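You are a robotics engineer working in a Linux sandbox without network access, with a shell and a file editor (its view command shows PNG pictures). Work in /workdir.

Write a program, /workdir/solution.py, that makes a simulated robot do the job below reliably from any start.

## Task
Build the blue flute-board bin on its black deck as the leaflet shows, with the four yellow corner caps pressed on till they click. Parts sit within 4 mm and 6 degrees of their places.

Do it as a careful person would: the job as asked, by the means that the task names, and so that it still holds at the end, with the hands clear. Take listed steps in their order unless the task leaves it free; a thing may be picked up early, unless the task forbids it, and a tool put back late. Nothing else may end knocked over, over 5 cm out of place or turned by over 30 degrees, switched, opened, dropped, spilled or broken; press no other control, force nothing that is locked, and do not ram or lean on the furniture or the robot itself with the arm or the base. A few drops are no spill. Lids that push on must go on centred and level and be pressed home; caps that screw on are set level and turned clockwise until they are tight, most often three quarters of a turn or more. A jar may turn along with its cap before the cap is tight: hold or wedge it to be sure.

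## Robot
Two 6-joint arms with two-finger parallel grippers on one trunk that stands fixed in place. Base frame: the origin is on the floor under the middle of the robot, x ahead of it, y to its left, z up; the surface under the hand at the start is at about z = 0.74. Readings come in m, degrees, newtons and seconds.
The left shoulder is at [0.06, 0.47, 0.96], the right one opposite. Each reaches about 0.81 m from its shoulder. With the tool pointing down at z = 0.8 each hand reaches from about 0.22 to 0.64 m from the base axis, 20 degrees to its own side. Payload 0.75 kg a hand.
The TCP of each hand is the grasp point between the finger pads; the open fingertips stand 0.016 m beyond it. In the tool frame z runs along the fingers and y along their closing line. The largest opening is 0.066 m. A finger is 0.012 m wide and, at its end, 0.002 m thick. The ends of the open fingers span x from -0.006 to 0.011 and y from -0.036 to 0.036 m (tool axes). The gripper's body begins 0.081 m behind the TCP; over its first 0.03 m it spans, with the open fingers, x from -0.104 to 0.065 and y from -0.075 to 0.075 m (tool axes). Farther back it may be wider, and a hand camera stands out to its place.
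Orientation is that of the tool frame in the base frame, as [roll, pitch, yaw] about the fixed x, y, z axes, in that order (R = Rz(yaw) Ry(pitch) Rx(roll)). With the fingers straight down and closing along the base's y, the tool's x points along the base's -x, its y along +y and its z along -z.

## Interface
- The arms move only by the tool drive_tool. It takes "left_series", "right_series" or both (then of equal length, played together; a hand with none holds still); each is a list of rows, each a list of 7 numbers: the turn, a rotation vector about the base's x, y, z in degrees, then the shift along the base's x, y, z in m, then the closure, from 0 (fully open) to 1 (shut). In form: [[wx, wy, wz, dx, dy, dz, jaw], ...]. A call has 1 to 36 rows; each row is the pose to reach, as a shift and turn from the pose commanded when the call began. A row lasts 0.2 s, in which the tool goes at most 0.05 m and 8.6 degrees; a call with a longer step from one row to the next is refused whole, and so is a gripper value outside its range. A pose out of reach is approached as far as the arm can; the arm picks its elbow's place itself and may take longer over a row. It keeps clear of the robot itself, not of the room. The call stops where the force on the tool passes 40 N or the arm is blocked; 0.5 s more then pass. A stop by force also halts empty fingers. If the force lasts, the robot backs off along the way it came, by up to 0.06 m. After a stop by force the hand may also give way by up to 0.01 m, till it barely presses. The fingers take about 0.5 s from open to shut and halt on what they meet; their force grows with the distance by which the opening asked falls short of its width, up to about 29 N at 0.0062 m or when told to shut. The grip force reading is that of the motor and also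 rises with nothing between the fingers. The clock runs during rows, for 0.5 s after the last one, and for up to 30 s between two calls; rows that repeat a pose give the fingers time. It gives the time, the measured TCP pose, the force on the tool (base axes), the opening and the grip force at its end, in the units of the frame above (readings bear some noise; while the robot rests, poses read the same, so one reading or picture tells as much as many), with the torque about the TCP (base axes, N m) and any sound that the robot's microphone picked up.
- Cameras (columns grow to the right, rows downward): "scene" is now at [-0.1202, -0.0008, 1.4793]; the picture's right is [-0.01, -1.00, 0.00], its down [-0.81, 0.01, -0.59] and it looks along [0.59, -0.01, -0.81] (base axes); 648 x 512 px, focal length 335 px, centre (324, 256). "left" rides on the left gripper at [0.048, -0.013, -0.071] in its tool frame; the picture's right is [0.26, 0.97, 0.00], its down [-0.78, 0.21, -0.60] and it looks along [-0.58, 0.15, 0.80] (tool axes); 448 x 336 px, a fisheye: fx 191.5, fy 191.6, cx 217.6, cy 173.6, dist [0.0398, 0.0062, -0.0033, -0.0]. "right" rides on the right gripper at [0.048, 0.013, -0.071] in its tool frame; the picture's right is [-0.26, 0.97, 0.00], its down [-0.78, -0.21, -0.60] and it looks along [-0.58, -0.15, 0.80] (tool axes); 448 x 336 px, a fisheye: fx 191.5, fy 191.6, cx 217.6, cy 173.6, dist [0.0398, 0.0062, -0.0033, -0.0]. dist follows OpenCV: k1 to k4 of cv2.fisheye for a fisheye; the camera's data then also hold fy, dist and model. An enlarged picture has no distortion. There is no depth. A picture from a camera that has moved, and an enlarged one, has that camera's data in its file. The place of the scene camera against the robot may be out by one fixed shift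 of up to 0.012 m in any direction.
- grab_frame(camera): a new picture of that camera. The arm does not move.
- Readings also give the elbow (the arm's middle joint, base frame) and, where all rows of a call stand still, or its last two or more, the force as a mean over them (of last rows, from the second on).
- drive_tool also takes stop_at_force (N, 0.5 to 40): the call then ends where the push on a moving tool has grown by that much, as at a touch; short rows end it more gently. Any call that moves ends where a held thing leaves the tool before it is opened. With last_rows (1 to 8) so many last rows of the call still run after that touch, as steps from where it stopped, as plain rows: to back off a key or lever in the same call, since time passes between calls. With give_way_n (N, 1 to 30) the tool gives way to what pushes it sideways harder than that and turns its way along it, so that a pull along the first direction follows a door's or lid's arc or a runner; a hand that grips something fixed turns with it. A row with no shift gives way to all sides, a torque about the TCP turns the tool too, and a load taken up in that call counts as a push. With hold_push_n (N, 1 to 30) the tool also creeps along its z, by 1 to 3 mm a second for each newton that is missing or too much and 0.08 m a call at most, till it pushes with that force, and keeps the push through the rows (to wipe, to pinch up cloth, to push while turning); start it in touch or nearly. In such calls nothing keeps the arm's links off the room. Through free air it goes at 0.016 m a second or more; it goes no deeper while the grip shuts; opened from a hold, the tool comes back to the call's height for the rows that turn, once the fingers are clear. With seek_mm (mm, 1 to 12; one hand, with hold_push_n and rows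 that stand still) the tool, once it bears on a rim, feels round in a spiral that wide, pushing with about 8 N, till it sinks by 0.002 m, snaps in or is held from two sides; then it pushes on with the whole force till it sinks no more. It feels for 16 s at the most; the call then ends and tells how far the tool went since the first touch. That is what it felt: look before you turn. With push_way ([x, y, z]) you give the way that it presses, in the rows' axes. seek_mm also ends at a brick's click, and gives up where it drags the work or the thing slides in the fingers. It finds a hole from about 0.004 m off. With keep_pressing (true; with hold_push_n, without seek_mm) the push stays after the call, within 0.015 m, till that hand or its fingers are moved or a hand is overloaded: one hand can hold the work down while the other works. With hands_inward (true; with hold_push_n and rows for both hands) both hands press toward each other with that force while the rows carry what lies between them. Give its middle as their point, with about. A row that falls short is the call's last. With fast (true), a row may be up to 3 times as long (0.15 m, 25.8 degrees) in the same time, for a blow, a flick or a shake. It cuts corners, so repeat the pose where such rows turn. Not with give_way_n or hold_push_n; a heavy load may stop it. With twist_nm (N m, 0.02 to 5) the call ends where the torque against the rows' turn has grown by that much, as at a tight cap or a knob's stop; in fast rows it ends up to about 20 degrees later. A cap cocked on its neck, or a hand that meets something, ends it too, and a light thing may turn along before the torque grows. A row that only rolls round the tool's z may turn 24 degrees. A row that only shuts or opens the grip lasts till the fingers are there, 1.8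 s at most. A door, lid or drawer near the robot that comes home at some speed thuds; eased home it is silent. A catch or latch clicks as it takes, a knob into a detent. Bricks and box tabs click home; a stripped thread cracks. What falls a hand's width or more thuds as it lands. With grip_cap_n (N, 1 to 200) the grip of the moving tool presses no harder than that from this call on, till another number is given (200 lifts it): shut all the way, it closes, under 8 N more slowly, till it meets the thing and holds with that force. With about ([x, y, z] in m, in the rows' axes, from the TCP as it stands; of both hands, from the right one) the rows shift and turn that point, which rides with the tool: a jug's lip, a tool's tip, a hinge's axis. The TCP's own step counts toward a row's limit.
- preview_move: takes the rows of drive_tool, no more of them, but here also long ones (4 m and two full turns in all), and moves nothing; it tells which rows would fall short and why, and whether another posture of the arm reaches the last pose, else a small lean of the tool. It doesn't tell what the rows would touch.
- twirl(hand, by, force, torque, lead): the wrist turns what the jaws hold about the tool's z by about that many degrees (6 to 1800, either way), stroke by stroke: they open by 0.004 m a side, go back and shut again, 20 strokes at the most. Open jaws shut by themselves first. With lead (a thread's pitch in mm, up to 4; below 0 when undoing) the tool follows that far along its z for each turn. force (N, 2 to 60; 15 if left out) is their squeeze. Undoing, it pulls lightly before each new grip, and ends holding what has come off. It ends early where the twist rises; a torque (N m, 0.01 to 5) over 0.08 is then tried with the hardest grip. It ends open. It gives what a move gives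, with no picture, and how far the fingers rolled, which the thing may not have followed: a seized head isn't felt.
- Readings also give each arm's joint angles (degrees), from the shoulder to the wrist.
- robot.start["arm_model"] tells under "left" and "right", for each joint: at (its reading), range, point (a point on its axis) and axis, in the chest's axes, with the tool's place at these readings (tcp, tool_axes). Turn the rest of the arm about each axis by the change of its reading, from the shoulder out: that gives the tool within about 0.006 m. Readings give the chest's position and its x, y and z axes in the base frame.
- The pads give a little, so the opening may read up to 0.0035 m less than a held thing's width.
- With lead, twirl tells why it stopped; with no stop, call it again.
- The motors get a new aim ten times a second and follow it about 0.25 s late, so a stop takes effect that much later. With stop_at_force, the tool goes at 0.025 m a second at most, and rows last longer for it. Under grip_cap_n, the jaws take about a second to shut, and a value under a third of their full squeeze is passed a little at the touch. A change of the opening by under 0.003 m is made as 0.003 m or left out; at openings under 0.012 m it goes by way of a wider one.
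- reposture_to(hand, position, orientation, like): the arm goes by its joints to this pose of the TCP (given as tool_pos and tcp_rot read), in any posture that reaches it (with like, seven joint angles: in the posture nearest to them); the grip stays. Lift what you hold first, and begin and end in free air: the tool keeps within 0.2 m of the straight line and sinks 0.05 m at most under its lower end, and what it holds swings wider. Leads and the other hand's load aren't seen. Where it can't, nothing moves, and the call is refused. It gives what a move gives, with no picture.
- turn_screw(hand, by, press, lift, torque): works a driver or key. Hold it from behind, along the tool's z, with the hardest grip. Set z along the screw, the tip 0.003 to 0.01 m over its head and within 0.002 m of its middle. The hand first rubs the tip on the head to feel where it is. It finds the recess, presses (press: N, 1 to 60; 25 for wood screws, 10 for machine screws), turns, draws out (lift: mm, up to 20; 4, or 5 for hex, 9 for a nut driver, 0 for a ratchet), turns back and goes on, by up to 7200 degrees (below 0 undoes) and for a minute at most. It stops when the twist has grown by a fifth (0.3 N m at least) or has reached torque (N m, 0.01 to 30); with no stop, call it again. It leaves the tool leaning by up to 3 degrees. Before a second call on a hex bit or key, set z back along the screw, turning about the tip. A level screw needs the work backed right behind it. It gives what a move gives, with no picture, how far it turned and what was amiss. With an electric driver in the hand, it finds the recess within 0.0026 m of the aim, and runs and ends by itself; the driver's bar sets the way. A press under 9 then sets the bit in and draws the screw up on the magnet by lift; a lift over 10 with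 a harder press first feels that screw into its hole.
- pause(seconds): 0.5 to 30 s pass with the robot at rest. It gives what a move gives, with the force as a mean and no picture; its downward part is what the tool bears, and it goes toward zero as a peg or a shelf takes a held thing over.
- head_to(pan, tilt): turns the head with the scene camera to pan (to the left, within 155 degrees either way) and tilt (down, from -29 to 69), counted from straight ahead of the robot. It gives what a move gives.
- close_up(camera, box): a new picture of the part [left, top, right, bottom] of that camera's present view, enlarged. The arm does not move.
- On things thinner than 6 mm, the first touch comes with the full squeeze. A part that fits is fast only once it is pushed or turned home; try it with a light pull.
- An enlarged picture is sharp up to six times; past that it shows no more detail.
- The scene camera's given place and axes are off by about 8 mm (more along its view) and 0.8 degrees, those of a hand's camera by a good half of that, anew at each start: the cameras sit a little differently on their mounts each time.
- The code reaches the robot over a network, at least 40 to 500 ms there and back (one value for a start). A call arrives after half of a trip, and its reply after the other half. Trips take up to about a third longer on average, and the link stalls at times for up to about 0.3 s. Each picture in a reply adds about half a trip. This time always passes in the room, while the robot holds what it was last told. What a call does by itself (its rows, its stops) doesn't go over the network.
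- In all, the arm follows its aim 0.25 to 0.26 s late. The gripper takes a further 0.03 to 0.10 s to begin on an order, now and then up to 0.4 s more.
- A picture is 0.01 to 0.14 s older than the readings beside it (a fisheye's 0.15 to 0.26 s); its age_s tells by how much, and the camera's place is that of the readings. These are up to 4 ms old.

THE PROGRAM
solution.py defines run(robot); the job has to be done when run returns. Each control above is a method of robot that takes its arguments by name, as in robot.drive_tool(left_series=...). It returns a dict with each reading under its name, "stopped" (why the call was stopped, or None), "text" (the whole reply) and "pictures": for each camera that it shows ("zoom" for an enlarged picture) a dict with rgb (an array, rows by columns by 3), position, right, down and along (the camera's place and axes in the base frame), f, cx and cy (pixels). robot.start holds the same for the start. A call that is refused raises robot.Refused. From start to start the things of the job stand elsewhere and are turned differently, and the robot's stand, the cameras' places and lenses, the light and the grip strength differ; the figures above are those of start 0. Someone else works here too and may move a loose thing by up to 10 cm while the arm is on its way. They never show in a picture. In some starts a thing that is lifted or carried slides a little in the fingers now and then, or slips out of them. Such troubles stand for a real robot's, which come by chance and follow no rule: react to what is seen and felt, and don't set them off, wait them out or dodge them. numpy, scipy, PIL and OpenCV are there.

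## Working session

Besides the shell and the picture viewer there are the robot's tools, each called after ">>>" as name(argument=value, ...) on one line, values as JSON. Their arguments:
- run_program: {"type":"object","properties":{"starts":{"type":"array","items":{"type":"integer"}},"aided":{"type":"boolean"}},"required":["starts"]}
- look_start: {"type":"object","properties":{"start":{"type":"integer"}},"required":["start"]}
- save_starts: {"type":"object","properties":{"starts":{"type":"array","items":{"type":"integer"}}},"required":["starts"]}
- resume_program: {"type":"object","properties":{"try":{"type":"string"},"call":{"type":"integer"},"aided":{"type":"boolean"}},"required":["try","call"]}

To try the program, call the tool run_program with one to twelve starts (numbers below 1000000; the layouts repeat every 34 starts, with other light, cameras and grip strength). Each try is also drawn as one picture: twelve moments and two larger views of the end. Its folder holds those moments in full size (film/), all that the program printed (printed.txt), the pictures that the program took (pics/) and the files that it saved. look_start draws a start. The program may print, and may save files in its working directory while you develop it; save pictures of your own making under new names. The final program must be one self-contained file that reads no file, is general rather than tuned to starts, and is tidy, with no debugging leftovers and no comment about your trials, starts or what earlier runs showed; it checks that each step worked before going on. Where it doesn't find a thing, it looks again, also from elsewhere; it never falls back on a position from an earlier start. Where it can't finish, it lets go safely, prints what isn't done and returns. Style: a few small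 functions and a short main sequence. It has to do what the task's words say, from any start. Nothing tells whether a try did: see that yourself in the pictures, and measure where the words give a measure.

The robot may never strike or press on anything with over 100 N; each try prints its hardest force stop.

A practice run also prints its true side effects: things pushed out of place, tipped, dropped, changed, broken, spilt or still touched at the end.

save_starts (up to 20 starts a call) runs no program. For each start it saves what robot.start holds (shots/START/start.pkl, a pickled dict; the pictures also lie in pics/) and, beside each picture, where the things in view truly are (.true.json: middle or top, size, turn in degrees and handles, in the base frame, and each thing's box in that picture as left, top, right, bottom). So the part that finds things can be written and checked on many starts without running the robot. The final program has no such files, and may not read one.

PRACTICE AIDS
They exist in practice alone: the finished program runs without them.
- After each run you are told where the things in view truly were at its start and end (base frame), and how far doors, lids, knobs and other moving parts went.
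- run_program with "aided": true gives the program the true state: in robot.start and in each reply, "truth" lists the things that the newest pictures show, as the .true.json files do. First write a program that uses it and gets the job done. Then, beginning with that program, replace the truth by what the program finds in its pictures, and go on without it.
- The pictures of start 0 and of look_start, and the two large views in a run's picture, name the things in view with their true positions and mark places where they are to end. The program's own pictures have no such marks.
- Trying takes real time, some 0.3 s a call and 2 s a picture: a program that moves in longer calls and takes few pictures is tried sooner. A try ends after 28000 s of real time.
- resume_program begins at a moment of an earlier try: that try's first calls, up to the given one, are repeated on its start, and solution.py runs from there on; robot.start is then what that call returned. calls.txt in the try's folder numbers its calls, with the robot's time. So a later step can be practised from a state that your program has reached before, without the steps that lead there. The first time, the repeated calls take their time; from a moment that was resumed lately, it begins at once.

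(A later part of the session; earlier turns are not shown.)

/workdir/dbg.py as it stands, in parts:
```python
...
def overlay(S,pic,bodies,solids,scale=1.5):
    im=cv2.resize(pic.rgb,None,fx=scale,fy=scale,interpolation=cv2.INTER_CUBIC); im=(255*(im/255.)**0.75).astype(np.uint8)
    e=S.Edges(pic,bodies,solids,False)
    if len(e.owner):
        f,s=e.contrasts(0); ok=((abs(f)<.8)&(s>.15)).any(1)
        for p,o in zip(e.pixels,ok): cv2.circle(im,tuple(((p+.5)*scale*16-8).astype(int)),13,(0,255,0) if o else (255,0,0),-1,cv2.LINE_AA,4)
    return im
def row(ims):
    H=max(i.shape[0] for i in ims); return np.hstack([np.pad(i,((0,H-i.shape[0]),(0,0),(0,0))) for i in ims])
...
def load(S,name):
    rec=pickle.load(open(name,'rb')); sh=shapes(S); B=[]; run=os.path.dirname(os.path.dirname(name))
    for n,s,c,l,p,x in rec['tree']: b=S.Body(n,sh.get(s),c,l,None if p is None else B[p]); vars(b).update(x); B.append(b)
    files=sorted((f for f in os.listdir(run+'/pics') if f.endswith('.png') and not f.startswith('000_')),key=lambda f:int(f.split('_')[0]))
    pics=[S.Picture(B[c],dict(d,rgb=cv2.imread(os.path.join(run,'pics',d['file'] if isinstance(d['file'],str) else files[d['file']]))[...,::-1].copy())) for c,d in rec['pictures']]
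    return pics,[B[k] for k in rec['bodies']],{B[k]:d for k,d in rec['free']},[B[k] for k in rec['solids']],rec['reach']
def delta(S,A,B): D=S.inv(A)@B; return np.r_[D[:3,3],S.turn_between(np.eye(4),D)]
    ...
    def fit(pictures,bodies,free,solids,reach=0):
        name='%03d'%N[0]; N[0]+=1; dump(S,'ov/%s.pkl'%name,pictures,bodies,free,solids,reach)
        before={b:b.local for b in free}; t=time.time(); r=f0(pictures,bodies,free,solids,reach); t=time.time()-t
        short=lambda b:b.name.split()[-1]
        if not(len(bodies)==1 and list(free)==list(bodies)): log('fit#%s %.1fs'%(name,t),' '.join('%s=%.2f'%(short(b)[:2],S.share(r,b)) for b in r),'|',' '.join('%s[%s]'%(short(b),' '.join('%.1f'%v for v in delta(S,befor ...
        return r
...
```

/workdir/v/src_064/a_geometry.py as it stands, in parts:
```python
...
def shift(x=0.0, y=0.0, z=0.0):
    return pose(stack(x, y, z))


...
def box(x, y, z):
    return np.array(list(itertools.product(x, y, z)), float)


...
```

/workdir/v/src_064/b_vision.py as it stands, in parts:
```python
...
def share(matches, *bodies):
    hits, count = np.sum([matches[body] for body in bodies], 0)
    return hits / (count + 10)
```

View /workdir/v/m.png

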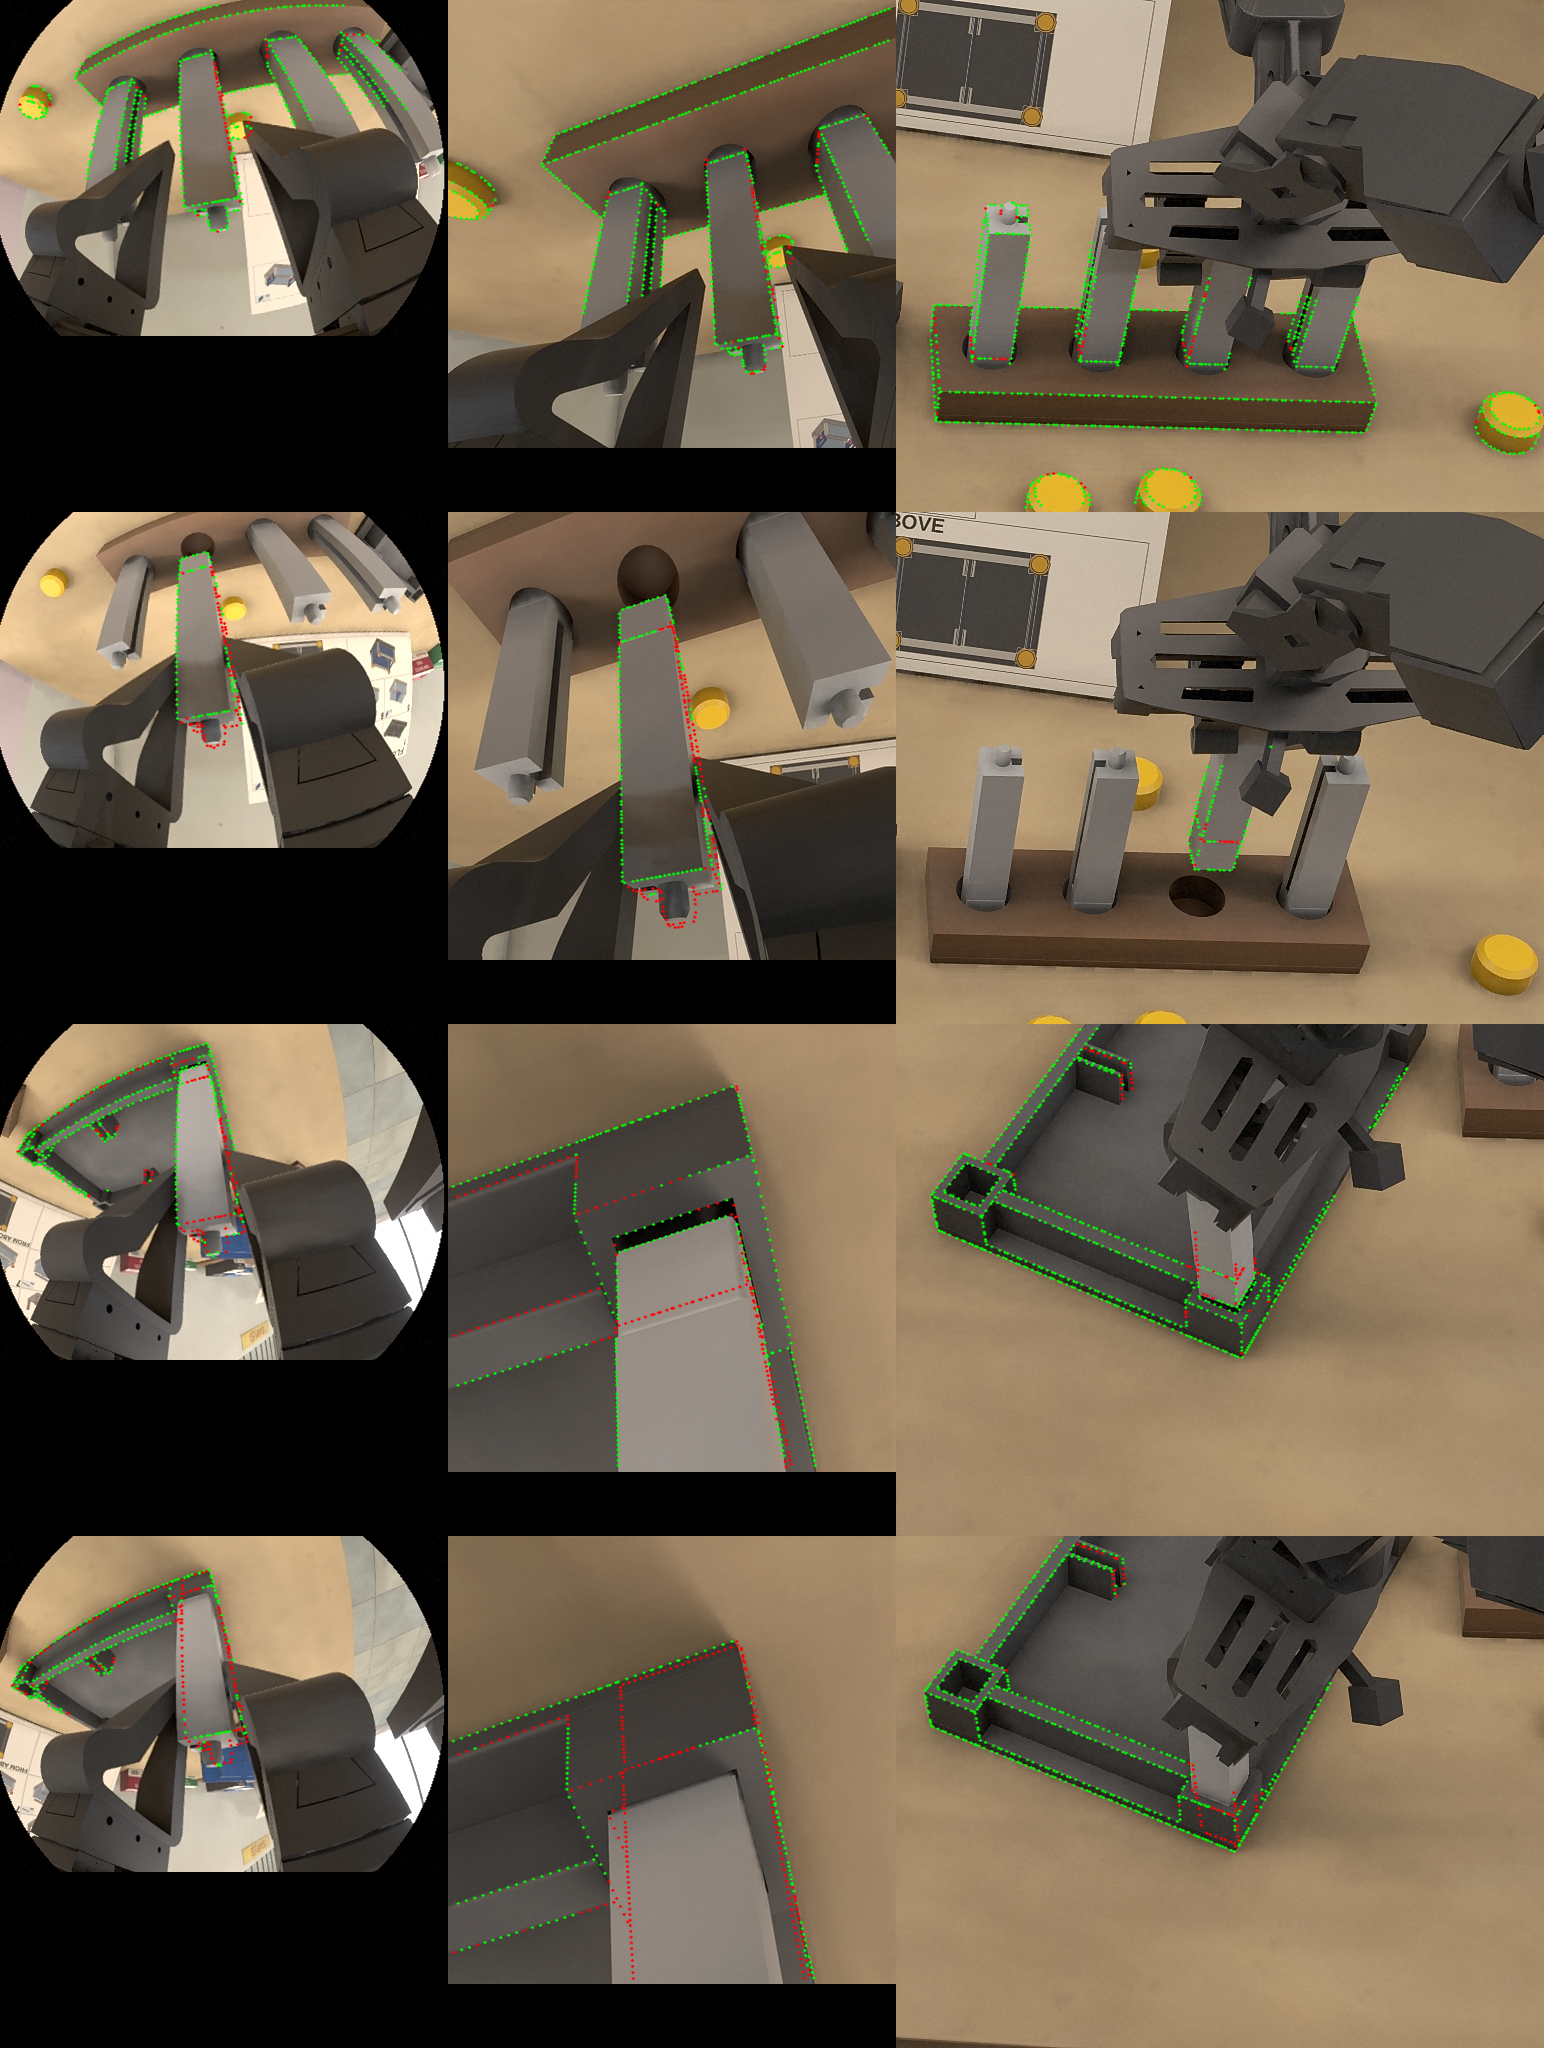

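```bash
cd /workdir; python - <<'E'
import dbg,sol as S,numpy as np,cv2
P,B,F,So,R=dbg.load(S,'runs/065_start3418/ov/001.pkl'); cam=list(F)[0]; nominal=cam.local
r=S.fit(P,B,F,So,R); ims=[dbg.overlay(S,P[0],B,So,2)]; got=cam.local
print(dbg.delta(S,nominal,got).round(1),[r[b] for b in B])
res=[]
for d in S.box((-5,0,5),(-5,0,5),(-9,-4,0,4,9)):
    cam.local=nominal@S.shift(*d); r=S.fit(P,B,F,So,0); res.append((round(S.share(r,*B),2),tuple(dbg.delta(S,nominal,cam.local).round(0)),cam.local))
res.sort(key=lambda r:-r[0]); seen=set()
for s,d,l in res:
    if d not in seen and len(seen)<8: seen.add(d); print(s,np.array(d))
cam.local=res[0][2]; ims.append(dbg.overlay(S,P[0],B,So,2)); cv2.imwrite('v/m.png',dbg.row(ims)[...,::-1])
E
grep -h 'fit#00[0-7].* fi=' runs/0[456]*/log.txt | sed 's/.*fit#... [0-9.]*s //' | sort | uniq | awk '{print}' | cut -c1-70 | sort -t= -k2,2n | head -30
```

```text
[ 2.1  3.   3.8 -0.1  0.3 -0.4] [(np.int64(32), np.int64(50)), (np.int64(43), np.int64(49))]
0.79 [ 5.  5. -4. -0.  0.  0.]
0.78 [ 5.  5. -3. -0. -0.  0.]
0.71 [ 2.  3.  4. -0.  0. -0.]
0.37 [ 2. -3. 10.  0.  0.  0.]
0.37 [ 4. -2.  3. -0.  0.  0.]
0.36 [-1.  6. -8. -0.  0.  0.]
0.35 [ -3.  -6. -10.   0.   0.   0.]
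0.33 [-2. -6. -7.  0.  0.  0.]
fi=0.53 fi=0.73 | right[2.1 3.0 3.8 -0.1 0.3 -0.4]
fi=0.56 fi=0.47 | left[0.2 4.2 -3.8 -0.2 -0.0 0.0]
fi=0.56 fi=0.49 | left[0.1 4.7 -4.9 -0.2 -0.0 -0.0]
fi=0.56 fi=0.53 | left[0.1 4.7 -4.9 -0.2 -0.0 -0.1]
fi=0.56 fi=0.60 | left[5.0 0.3 -2.9 0.1 0.2 -0.2]
fi=0.56 fi=0.78 | right[1.7 1.0 9.6 0.0 -0.0 -0.1]
fi=0.57 fi=0.44 | left[-3.1 -2.2 8.7 0.1 -0.0 -0.3]
fi=0.57 fi=0.66 | right[-3.0 1.7 8.8 -0.1 -0.2 0.3]
fi=0.57 fi=0.73 | left[2.4 2.4 -4.8 -0.1 0.1 -0.3]
fi=0.57 fi=0.75 | right[-0.9 5.1 -3.6 -0.2 -0.1 -0.1]
fi=0.57 fi=0.75 | right[-1.7 2.5 9.2 0.0 -0.1 0.2]
fi=0.57 fi=0.78 | right[2.6 0.8 0.7 -0.1 0.1 0.0]
fi=0.58 fi=0.63 | left[0.1 4.7 -5.0 -0.2 -0.0 -0.1]
fi=0.58 fi=0.63 | left[0.5 4.1 7.3 -0.1 0.0 0.2]
fi=0.58 fi=0.74 | right[3.1 -1.3 0.5 -0.1 0.1 -0.0]
fi=0.58 fi=0.76 | right[4.1 -1.0 5.5 -0.0 0.1 0.4]
fi=0.58 fi=0.77 | right[-4.2 -2.5 -9.2 0.1 -0.1 0.4]
fi=0.58 fi=0.79 | right[-4.2 -2.4 -9.3 0.1 -0.1 0.4]
fi=0.59 fi=0.68 | right[-3.3 2.2 -0.7 -0.1 -0.1 0.2]
fi=0.59 fi=0.78 | right[2.6 0.8 0.7 -0.1 0.1 0.0]
fi=0.60 fi=0.66 | left[1.7 4.0 1.9 -0.1 0.1 -0.1]
fi=0.60 fi=0.80 | right[-4.2 -2.8 -8.3 0.1 -0.1 0.4]
fi=0.61 fi=0.77 | right[1.4 1.1 -1.6 -0.1 0.1 0.2]
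fi=0.62 fi=0.75 | right[0.4 1.6 -3.0 -0.0 -0.0 -0.5]
fi=0.63 fi=0.68 | right[-1.9 2.0 4.0 0.1 -0.1 0.3]
fi=0.63 fi=0.74 | left[-0.2 -2.0 2.4 -0.0 0.1 0.1]
fi=0.63 fi=0.80 | left[-0.6 -3.0 -5.1 0.1 -0.1 0.0]
fi=0.64 fi=0.55 | left[4.7 -1.2 -10.3 -0.0 0.1 -0.1]
fi=0.64 fi=0.65 | left[-0.3 3.1 -7.6 -0.1 0.0 -0.3]
fi=0.64 fi=0.80 | left[-2.6 1.0 2.0 -0.3 -0.1 -0.0]
```

View /workdir/v/m.png

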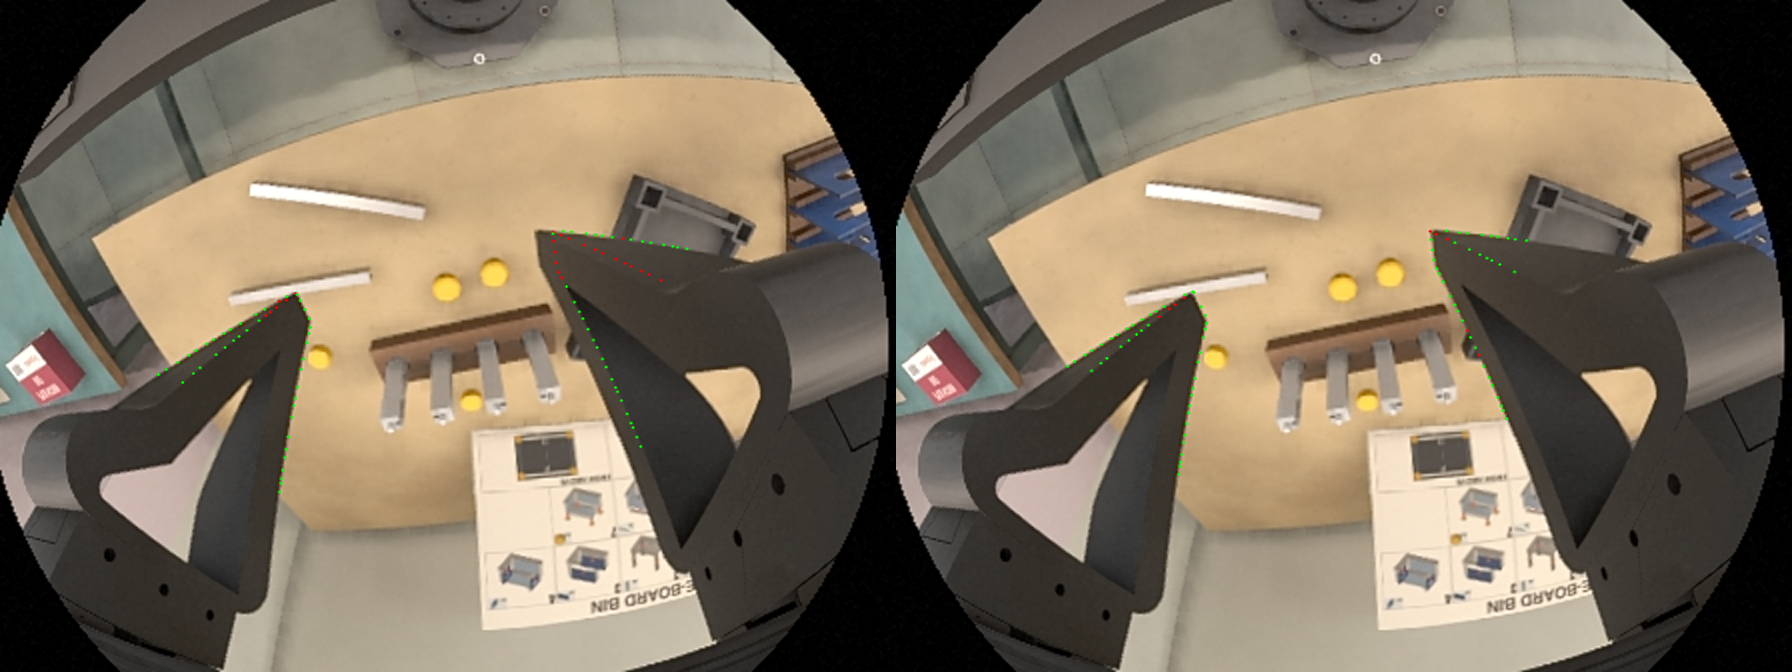

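```bash
cd /workdir; ls; wc -l src/*.py; cat src/h_handling.py
```

```text
__pycache__
an1.py
an10.py
an11.py
an12.py
an13.py
an2.py
an3.py
an4.py
an5.py
an6.py
an7.py
an8.py
an9.py
bench.py
build.sh
cal1.py
cal2.py
cal3.py
collect.py
cov.sh
dbg.py
dev.py
dimfit.py
e.py
e1.py
ed.py
ex1.py
ex2.py
exp1.py
kin0.py
lay.py
lg.sh
meas.py
mont.py
off.py
ov.py
pics
plot.py
rackfit.py
res.sh
res2.sh
rp.py
runs
seq.py
sh1.py
shk.py
shots
sl.py
sl2.py
sm.sh
sol.py
sol_old.py
solution.py
src
st.py
standfit.py
start0
t1.py
t10.py
t11.py
t12.py
t13.py
t14.py
t15.py
t16.py
t17.py
t18.py
t19.py
t2.py
t20.py
t21.py
t22.py
t23.py
t24.py
t25.py
t26.py
t27.py
t28.py
t29.py
t3.py
t30.py
t31.py
t32.py
t33.py
t34.py
t35.py
t36.py
t37.py
t38.py
t39.py
t4.py
t40.py
t41.py
t42.py
t43.py
t44.py
t45.py
t46.py
t47.py
t48.py
t49.py
t5.py
t50.py
t6.py
t7.py
t8.py
t9.py
topview.py
trace_run.py
v
vis0.py
xp.py
  226 src/a_geometry.py
  215 src/b_vision.py
  252 src/c_arms.py
   85 src/d_parts.py
   36 src/e_maps.py
  201 src/f_survey.py
  260 src/g_planning.py
  331 src/h_handling.py
   99 src/i_main.py
 1705 total


# ---------------------------------------------------------------- handling

HAND_DOUBT, FIRST_DOUBT, MOUNT_DOUBT = (3, 3, 3, 1, 1, 1), (15, 15, 12, 4, 4, 4), (4, 4, 8, 0.5, 0.5, 0.5)
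HELD_DOUBT, SEATED_DOUBT = (3, 0.7, 3, 0.8, 3, 0.8), (0.2, 0.2, 0.3, 0.5, 0.5, 0.3)
ASIDE, ASKEW = pose(box(*[(0, -27, 27)] * 3)), pose(turn=np.vstack([5 * np.eye(3), -5 * np.eye(3), np.zeros(3)]))


def calibrate(arm):
    """Refines the given place of the hand's camera by the fingers in its picture, over a ground that shows them."""
    nominal = arm.camera.local
    arm.anchor()
    for step in (0, 50, 50, 50):
        arm.move(shift(y=step * np.sign(arm.shoulder[1])) @ arm.hand.T)
        matches = arm.rig.fit([arm.rig.picture(arm.camera)], arm.fingers, {arm.camera: MOUNT_DOUBT}, 12)
        if all(share(matches, finger) > 0.5 for finger in arm.fingers):
            return
        arm.camera.local = nominal


def best_bearings(arm, pictures, bodies, guesses):
    """Fits the hand from each guess; gives the best share of edges that match, their number and that pose.

    The first guess is given a start, so that a few chance matches cannot overrule it.
    """
    tried = []
    for guess in guesses:
        arm.hand.local = guess
        matches = [arm.rig.fit(pictures, bodies, {arm.hand: FIRST_DOUBT}, reach) for reach in (30, 10)][-1]
        matched, count = share(matches, *bodies), sum(count for _, count in matches.values())
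        tried.append((matched + (0 if tried else 15 / (count + 10)), matched, count, arm.hand.local))
    return max(tried, key=lambda result: result[0])[1:]


def get_bearings(arm):
    """Finds where the hand truly is from all that its camera sees; returns that picture.

    If the hand leans far over or the fit is poor, the search is wider and the scene camera looks at the fingers too.
    """
    rig, here, fingers = arm.rig, arm.hand.local, corners_of(*arm.fingers)
    picture, bodies = rig.picture(arm.camera), [thing for thing in rig.things if not rig.holder(thing)]
    matched, count, found = best_bearings(arm, [picture], bodies, [here, arm.reading])
    if here[2, 2] > -0.6 or (count > 100 and matched < WELL_SEEN):
        pictures, guesses = [picture, rig.picture(rig.scene, fingers, 25)], [*ASIDE @ here, *arm.reading @ ASKEW]
        matched, count, found = best_bearings(arm, pictures, bodies + arm.fingers, guesses)
    if count > 100 and matched < 0.35:
        rig.accept({arm.hand: here})
        raise Trouble(f'the {arm.side} hand has lost its bearings')
    rig.accept({arm.hand: found})
    return picture


def between_jaws(T):
    """What the shut jaws leave of a small pose in the tool's axes: a slide and a turn along their faces."""
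    return pose(T[:3, 3] * [1, 0, 1], turn_between(np.eye(4), T) * [0, 1, 0])


def find_ends(rig, pictures, part, slides):
    """A long part that has slid lengthwise still lies on its old edges, so slides are tried; tells how far it has."""
    here, tried = part.local, []
    doubt = np.r_[0.3 + np.ptp(slides[:, :3, 3], axis=0) / len(slides) / 2, 0.1, 0.1, 0.1]
    for slide in (np.eye(4), *slides):
        part.local = here @ slide
        hits, count = rig.fit(pictures, [part], {part: doubt})[part]
        tried.append((2 * hits - count * (1 if tried else 0.9), -len(tried), part.local))
    _, number, best = max(tried)
    part.local = best if number else here
    return norm((part.local - here)[:3, 3])


def look(arm, groups, spots, reach=0, others=(), also=()):
    """Measures the hand, what it holds and some groups of things in close views of the spots; each group must show."""
    rig, bodies = arm.rig, [*itertools.chain(*groups), *others]
    pictures = [rig.picture(arm.camera), rig.picture(arm.camera, spots), rig.picture(rig.scene, spots)]
    posts = [post for post in rig.seated(POST) if post in bodies]
    rig.accept({arm.grip: between_jaws(arm.grip.local), **{post: post.seat for post in posts}})
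    free = {arm.hand: HAND_DOUBT, (rig.holder(bodies[0]) or arm).hand: HAND_DOUBT, arm.grip: HELD_DOUBT,
            **doubts(rig, bodies), **dict.fromkeys(posts, SEATED_DOUBT), **dict(also)}
    if reach > 4 and bodies[0].kind is POST and rig.holder(bodies[0]):
        find_ends(rig, pictures[:2], bodies[0], shift(z=range(-36, 0, 4)))
    best = before = {body: body.local for body in free}
    best_share = SEEN
    for wide, more in ((reach, 1), (10, 2), (25, 4)):
        widened = {body: [doubt * more if doubt > 1 else doubt for doubt in free[body]] for body in free}
        matches = rig.fit(pictures, bodies, widened, wide)
        least = min(share(matches, *group) for group in groups)
        if least > best_share:
            best, best_share = {body: body.local for body in free}, least + 0.1
        rig.accept(before)
        if least > WELL_SEEN:
            break
    rig.accept(best)
    if best is before:
        raise Trouble(f'the {min(groups, key=lambda group: share(matches, *group))[0].name} is not where it was')
    if reach > 4 and bodies[0].kind.proper is CHANNEL:
        if find_ends(rig, pictures, bodies[0], shift(range(-90, 91, 15))) > 10:
            raise Trouble('the channel has slid')


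def travel(arm, T):
    """Goes up, across and down, so that the fingers and what they hold clear everything."""
    if norm(arm.clear(arm.hand.T) - arm.hand.T) > 3:
        arm.move(arm.clear(arm.hand.T))
    arm.anchor()
    arm.follow(arm.swing(arm.clear(T)))
    arm.move(T)


def park(arm):
    side = np.sign(arm.shoulder[1])
    rest = placed(grip_pose(-20 * side), (250, 400 * side, 1130))
    if norm(rest - arm.hand.T) > 20:
        travel(arm, rest)


def look_around(rig):
    """Seeks the things that are missing with the hands' cameras, from one place after another."""
    for (x, y, towards), arm in itertools.product([(330, 220, -100), (480, 260, -45), (310, 420, -70)], rig.arms[::-1]):
        if missing(rig) and not rig.on(arm.grip):
            side = np.sign(arm.shoulder[1])
            arm.open_to(OPENING)
            travel(arm, placed(grip_pose(towards * side), (x, y * side, 980)))
            find_missing(rig, TopView([get_bearings(arm) if rig.things else rig.picture(arm.camera)]))
            park(arm)


def grip(arm, part, grasp, tilt=0):
    """Comes down on a part, looking again as it nears, and shuts the fingers on it.

    Where the arm is too short to come straight, it comes with a tilt and tips the part toward itself on its foot.
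    """
    rig, approach = arm.rig, tilted(grasp, tilt, grasp[2, 3])
    rig.failed.append(Way(arm, part, grasp, None, 0))
    group = rig.on(rig.deck) if part.rides_on(rig.deck) else [part]
    near = [thing for thing in rig.things if thing not in group and norm((thing.T - part.T)[:2, 3]) < 250]
    spots = apply(part.T @ grasp, box((-45, 45), (-30, 30), (-15, 45)))
    arm.open_to(part.kind.width + 20)
    travel(arm, arm.clear(part.T @ shift(z=60) @ approach))
    get_bearings(arm)
    look(arm, [group], spots, 8, near)
    for height in (30, 0):
        arm.settle(part.T @ shift(z=height) @ approach, 1.5)
        look(arm, [group], spots, 5 * (height > 0), near)
    arm.settle(part.T @ tilted(grasp, tilt * HAND / (HAND + grasp[2, 3]), 0), 1)
    arm.open_to(0)
    arm.grip.local = np.eye(4)
    if abs(arm.opening - part.kind.width + 1) > 2.5:
        raise Trouble(f'the {part.name} is not between the fingers')


def let_go(arm, kind):
    arm.open_to(kind.width + 18)
    arm.move(shift(z=40) @ arm.hand.T, 12)


def carry_to(arm, part, T):
    """Where the hand must be for the part to be at T."""
    return T @ inv(part.T) @ arm.hand.T


def attach(arm, part, grasp):
    part.parent, part.seat, part.local = arm.grip, None, between_jaws(inv(arm.hand.T) @ part.T @ grasp) @ inv(grasp)


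def take(way):
    """Grips a part and draws it up, first out from under the robot's platform if it reaches there.

    A loose part that is not found is forgotten, so that it is sought anew.
    """
    arm, part = way.arm, way.part
    try:
        grip(arm, part, way.grasp, way.tilt)
    except Trouble:
        if not part.parent:
            arm.rig.things.remove(part)
        raise
    under, loose = overhang(arm.rig, part), not part.parent
    attach(arm, part, way.grasp)
    arm.rig.begun = True
    if under > 0:
        arm.move(shift(under, 0, 6) @ arm.hand.T, 8, free=False)
    arm.move(carry_to(arm, part, shift(z=45) @ part.T if loose else part.T @ shift(z=45)), 8)
    look(arm, [[part]], corners_of(part), 6)


def turn_over(giver, part):
    """Passes a fallen part to the other hand, which takes it by its top; the hand that is left empty draws back."""
    way, fallen = way_across(giver, part), part.kind
    travel(giver, carry_to(giver, part, way.seat @ inv(fallen.rest)))
    get_bearings(giver)
    part.become(fallen.proper, part.local @ fallen.rest)
    empty = way.arm
    try:
        grip(way.arm, part, way.grasp)
        attach(way.arm, part, way.grasp)
        empty = giver
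    except Trouble:
        part.become(fallen, part.local @ inv(fallen.rest))
        raise
    finally:
        empty.open_to(fallen.width + 18)
        empty.move(empty.hand.T @ shift(z=-70), 12)
        park(empty)


def lay_down(arm, part, spot):
    travel(arm, carry_to(arm, part, spot @ shift(z=40)))
    get_bearings(arm)
    arm.move(carry_to(arm, part, spot @ shift(z=8)), 4, free=False)
    arm.move(carry_to(arm, part, spot @ shift(z=-6)), 2, free=False)
    part.parent, part.local = None, spot
    let_go(arm, part.kind)


def place_of(rig, seat):
    """Where a seat on the deck is, shifted as the tops of the posts beside it lean."""
    beside = [post for post in rig.seated(POST) if norm((post.seat - seat)[:2, 3]) < 110]
    leans = [(post.local - post.seat)[:2] @ [0, 0, 112, 1] for post in beside]
    return rig.deck.T @ shift(*np.mean(leans or [(0, 0)], 0)) @ seat


def over(arm, part, seat, height):
    return carry_to(arm, part, place_of(arm.rig, seat) @ shift(z=height))


def offset(arm, part, seat, reach=0):
    """How far each corner of a held part's foot is from where it belongs, in the seat's axes."""
    rig, foot = arm.rig, part.kind.foot
    spots = np.vstack([apply(part.T, foot), apply(rig.deck.T @ seat @ shift(z=part.kind.gates[0]), foot)])
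    look(arm, [[part], rig.on(rig.deck)], spots, reach)
    return apply(inv(place_of(rig, seat)) @ part.T, foot) - foot


def lower(arm, part, seat, gate):
    """Lowers a part into a gate, sliding off an end that catches; tells whether it has entered."""
    arm.move(over(arm, part, seat, max(gate - 8, 2)), 2, free=False)
    heights = offset(arm, part, seat)[:, 2]
    if heights.min() + 3 < gate - 3 < heights.max():
        aside = -4 * np.sign(part.kind.foot[heights.argmax(), 0]) * part.T[:3, 0] * [1, 1, 0]
        arm.move(shift(*aside) @ arm.hand.T, 1, free=False)
        arm.move(shift(z=-8) @ arm.hand.T, 2, free=False)
        heights = offset(arm, part, seat)[:, 2]
    return heights.max() < gate - 3


def engage(arm, part, seat, gate):
    """Lines a held part up just above a gate, by sight, till it enters."""
    for attempt in range(10):
        arm.move(over(arm, part, seat, gate + 20), 15)
        arm.move(over(arm, part, seat, gate + 4), 2)
        if abs(offset(arm, part, seat)[:, :2]).max() < 0.8 + 0.15 * attempt and lower(arm, part, seat, gate):
            return
    raise Trouble(f'the {part.name} does not enter its seat')


def push_home(arm, part, seat):
    """Slides an entered part down and presses till it is seen to be home."""
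    if (inv(arm.rig.deck.T @ seat) @ part.T)[2, 3] > 8:
        arm.move(over(arm, part, seat, 3), 5, free=False)
    for force, allowed in ((10, 2), (15, 2.5), (20, 3), (26, 4), (32, 6)):
        arm.press(force)
        if offset(arm, part, seat, 4)[:, 2].max() < allowed:
            return True
    raise Trouble(f'the {part.name} does not go home')


def clicks(arm, *forces):
    """Presses harder and harder till a click has been heard; tells whether it has."""
    for force in forces:
        if not arm.rig.clicked:
            arm.press(force)
    return arm.rig.clicked


def poke(arm, cap):
    """Presses on the middle of a cap with the shut fingertips, which cannot slide down its sides."""
    arm.open_to(0)
    look(arm, [arm.rig.on(arm.rig.deck)], corners_of(cap))
    tips = corners_of(*arm.fingers)
    T = shift(*apply(cap.T, (0, 0, 16)) - tips[np.argsort(tips[:, 2])[:4]].mean(0)) @ arm.hand.T
    arm.settle(shift(z=9) @ T)
    arm.move(T, 2, free=False)
    clicks(arm, 15, 20, 25, 30, 34)
    arm.move(shift(z=40) @ arm.hand.T, 12)
    if not arm.rig.clicked:
        raise Trouble('the cap does not click')


def check_seated(arm, part):
    """Measures a part that has been let go in its seat; one that stands off it counts as not set."""
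    rig, corners = arm.rig, part.shape.corners
    others = [thing for thing in rig.on(rig.deck) if thing is not part]
    look(arm, [[part], others], corners_of(part), also={part: (1.5, 1.5, 3, 1, 1, 1)})
    misses = apply(part.local, corners) - apply(part.seat, corners)
    if max(*abs(misses[:, 2]), norm(misses.mean(0))) > 3.3 and part.kind is not CAP:
        part.seat = None
        raise Trouble(f'the {part.name} stands off its seat')
    part.local = part.seat


def insert(arm, part, seat):
    """Carries a held part to its seat, lines it up, presses it home, lets go and checks it."""
    rig = arm.rig
    travel(arm, arm.clear(over(arm, part, seat, part.kind.gates[0] + 35)))
    get_bearings(arm)
    offset(arm, part, seat, 8)
    rig.clicked = False
    for gate in part.kind.gates:
        engage(arm, part, seat, gate)
    home = clicks(arm, 10, 15, 20) if part.kind is CAP else push_home(arm, part, seat)
    part.parent, part.local, part.seat = rig.deck, seat, seat if home else None
    let_go(arm, part.kind)
    if not home:
        poke(arm, part)
        part.seat = seat
    check_seated(arm, part)


def drag(way, path):
    """Slides the deck along a path by one of its handles."""
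    arm, deck = way.arm, way.arm.rig.deck
    grip(arm, way.part, way.grasp)
    held = inv(deck.T) @ arm.hand.T
    joints = np.array([arm.joints, *(arm.joints_for(T @ held) for T in path[1:])])
    joints[1:-1] = (joints[:-2] + joints[1:-1] + joints[2:]) / 3
    arm.follow([a + (b - a) * t for a, b in zip(joints, joints[1:]) for t in (1 / 3, 2 / 3, 1)], free=False)
    arm.press(5)
    T = arm.hand.T @ inv(held)
    deck.local = on_table(*T[:2, 3], heading(T[:3, 0]))
    let_go(arm, way.part.kind)
```

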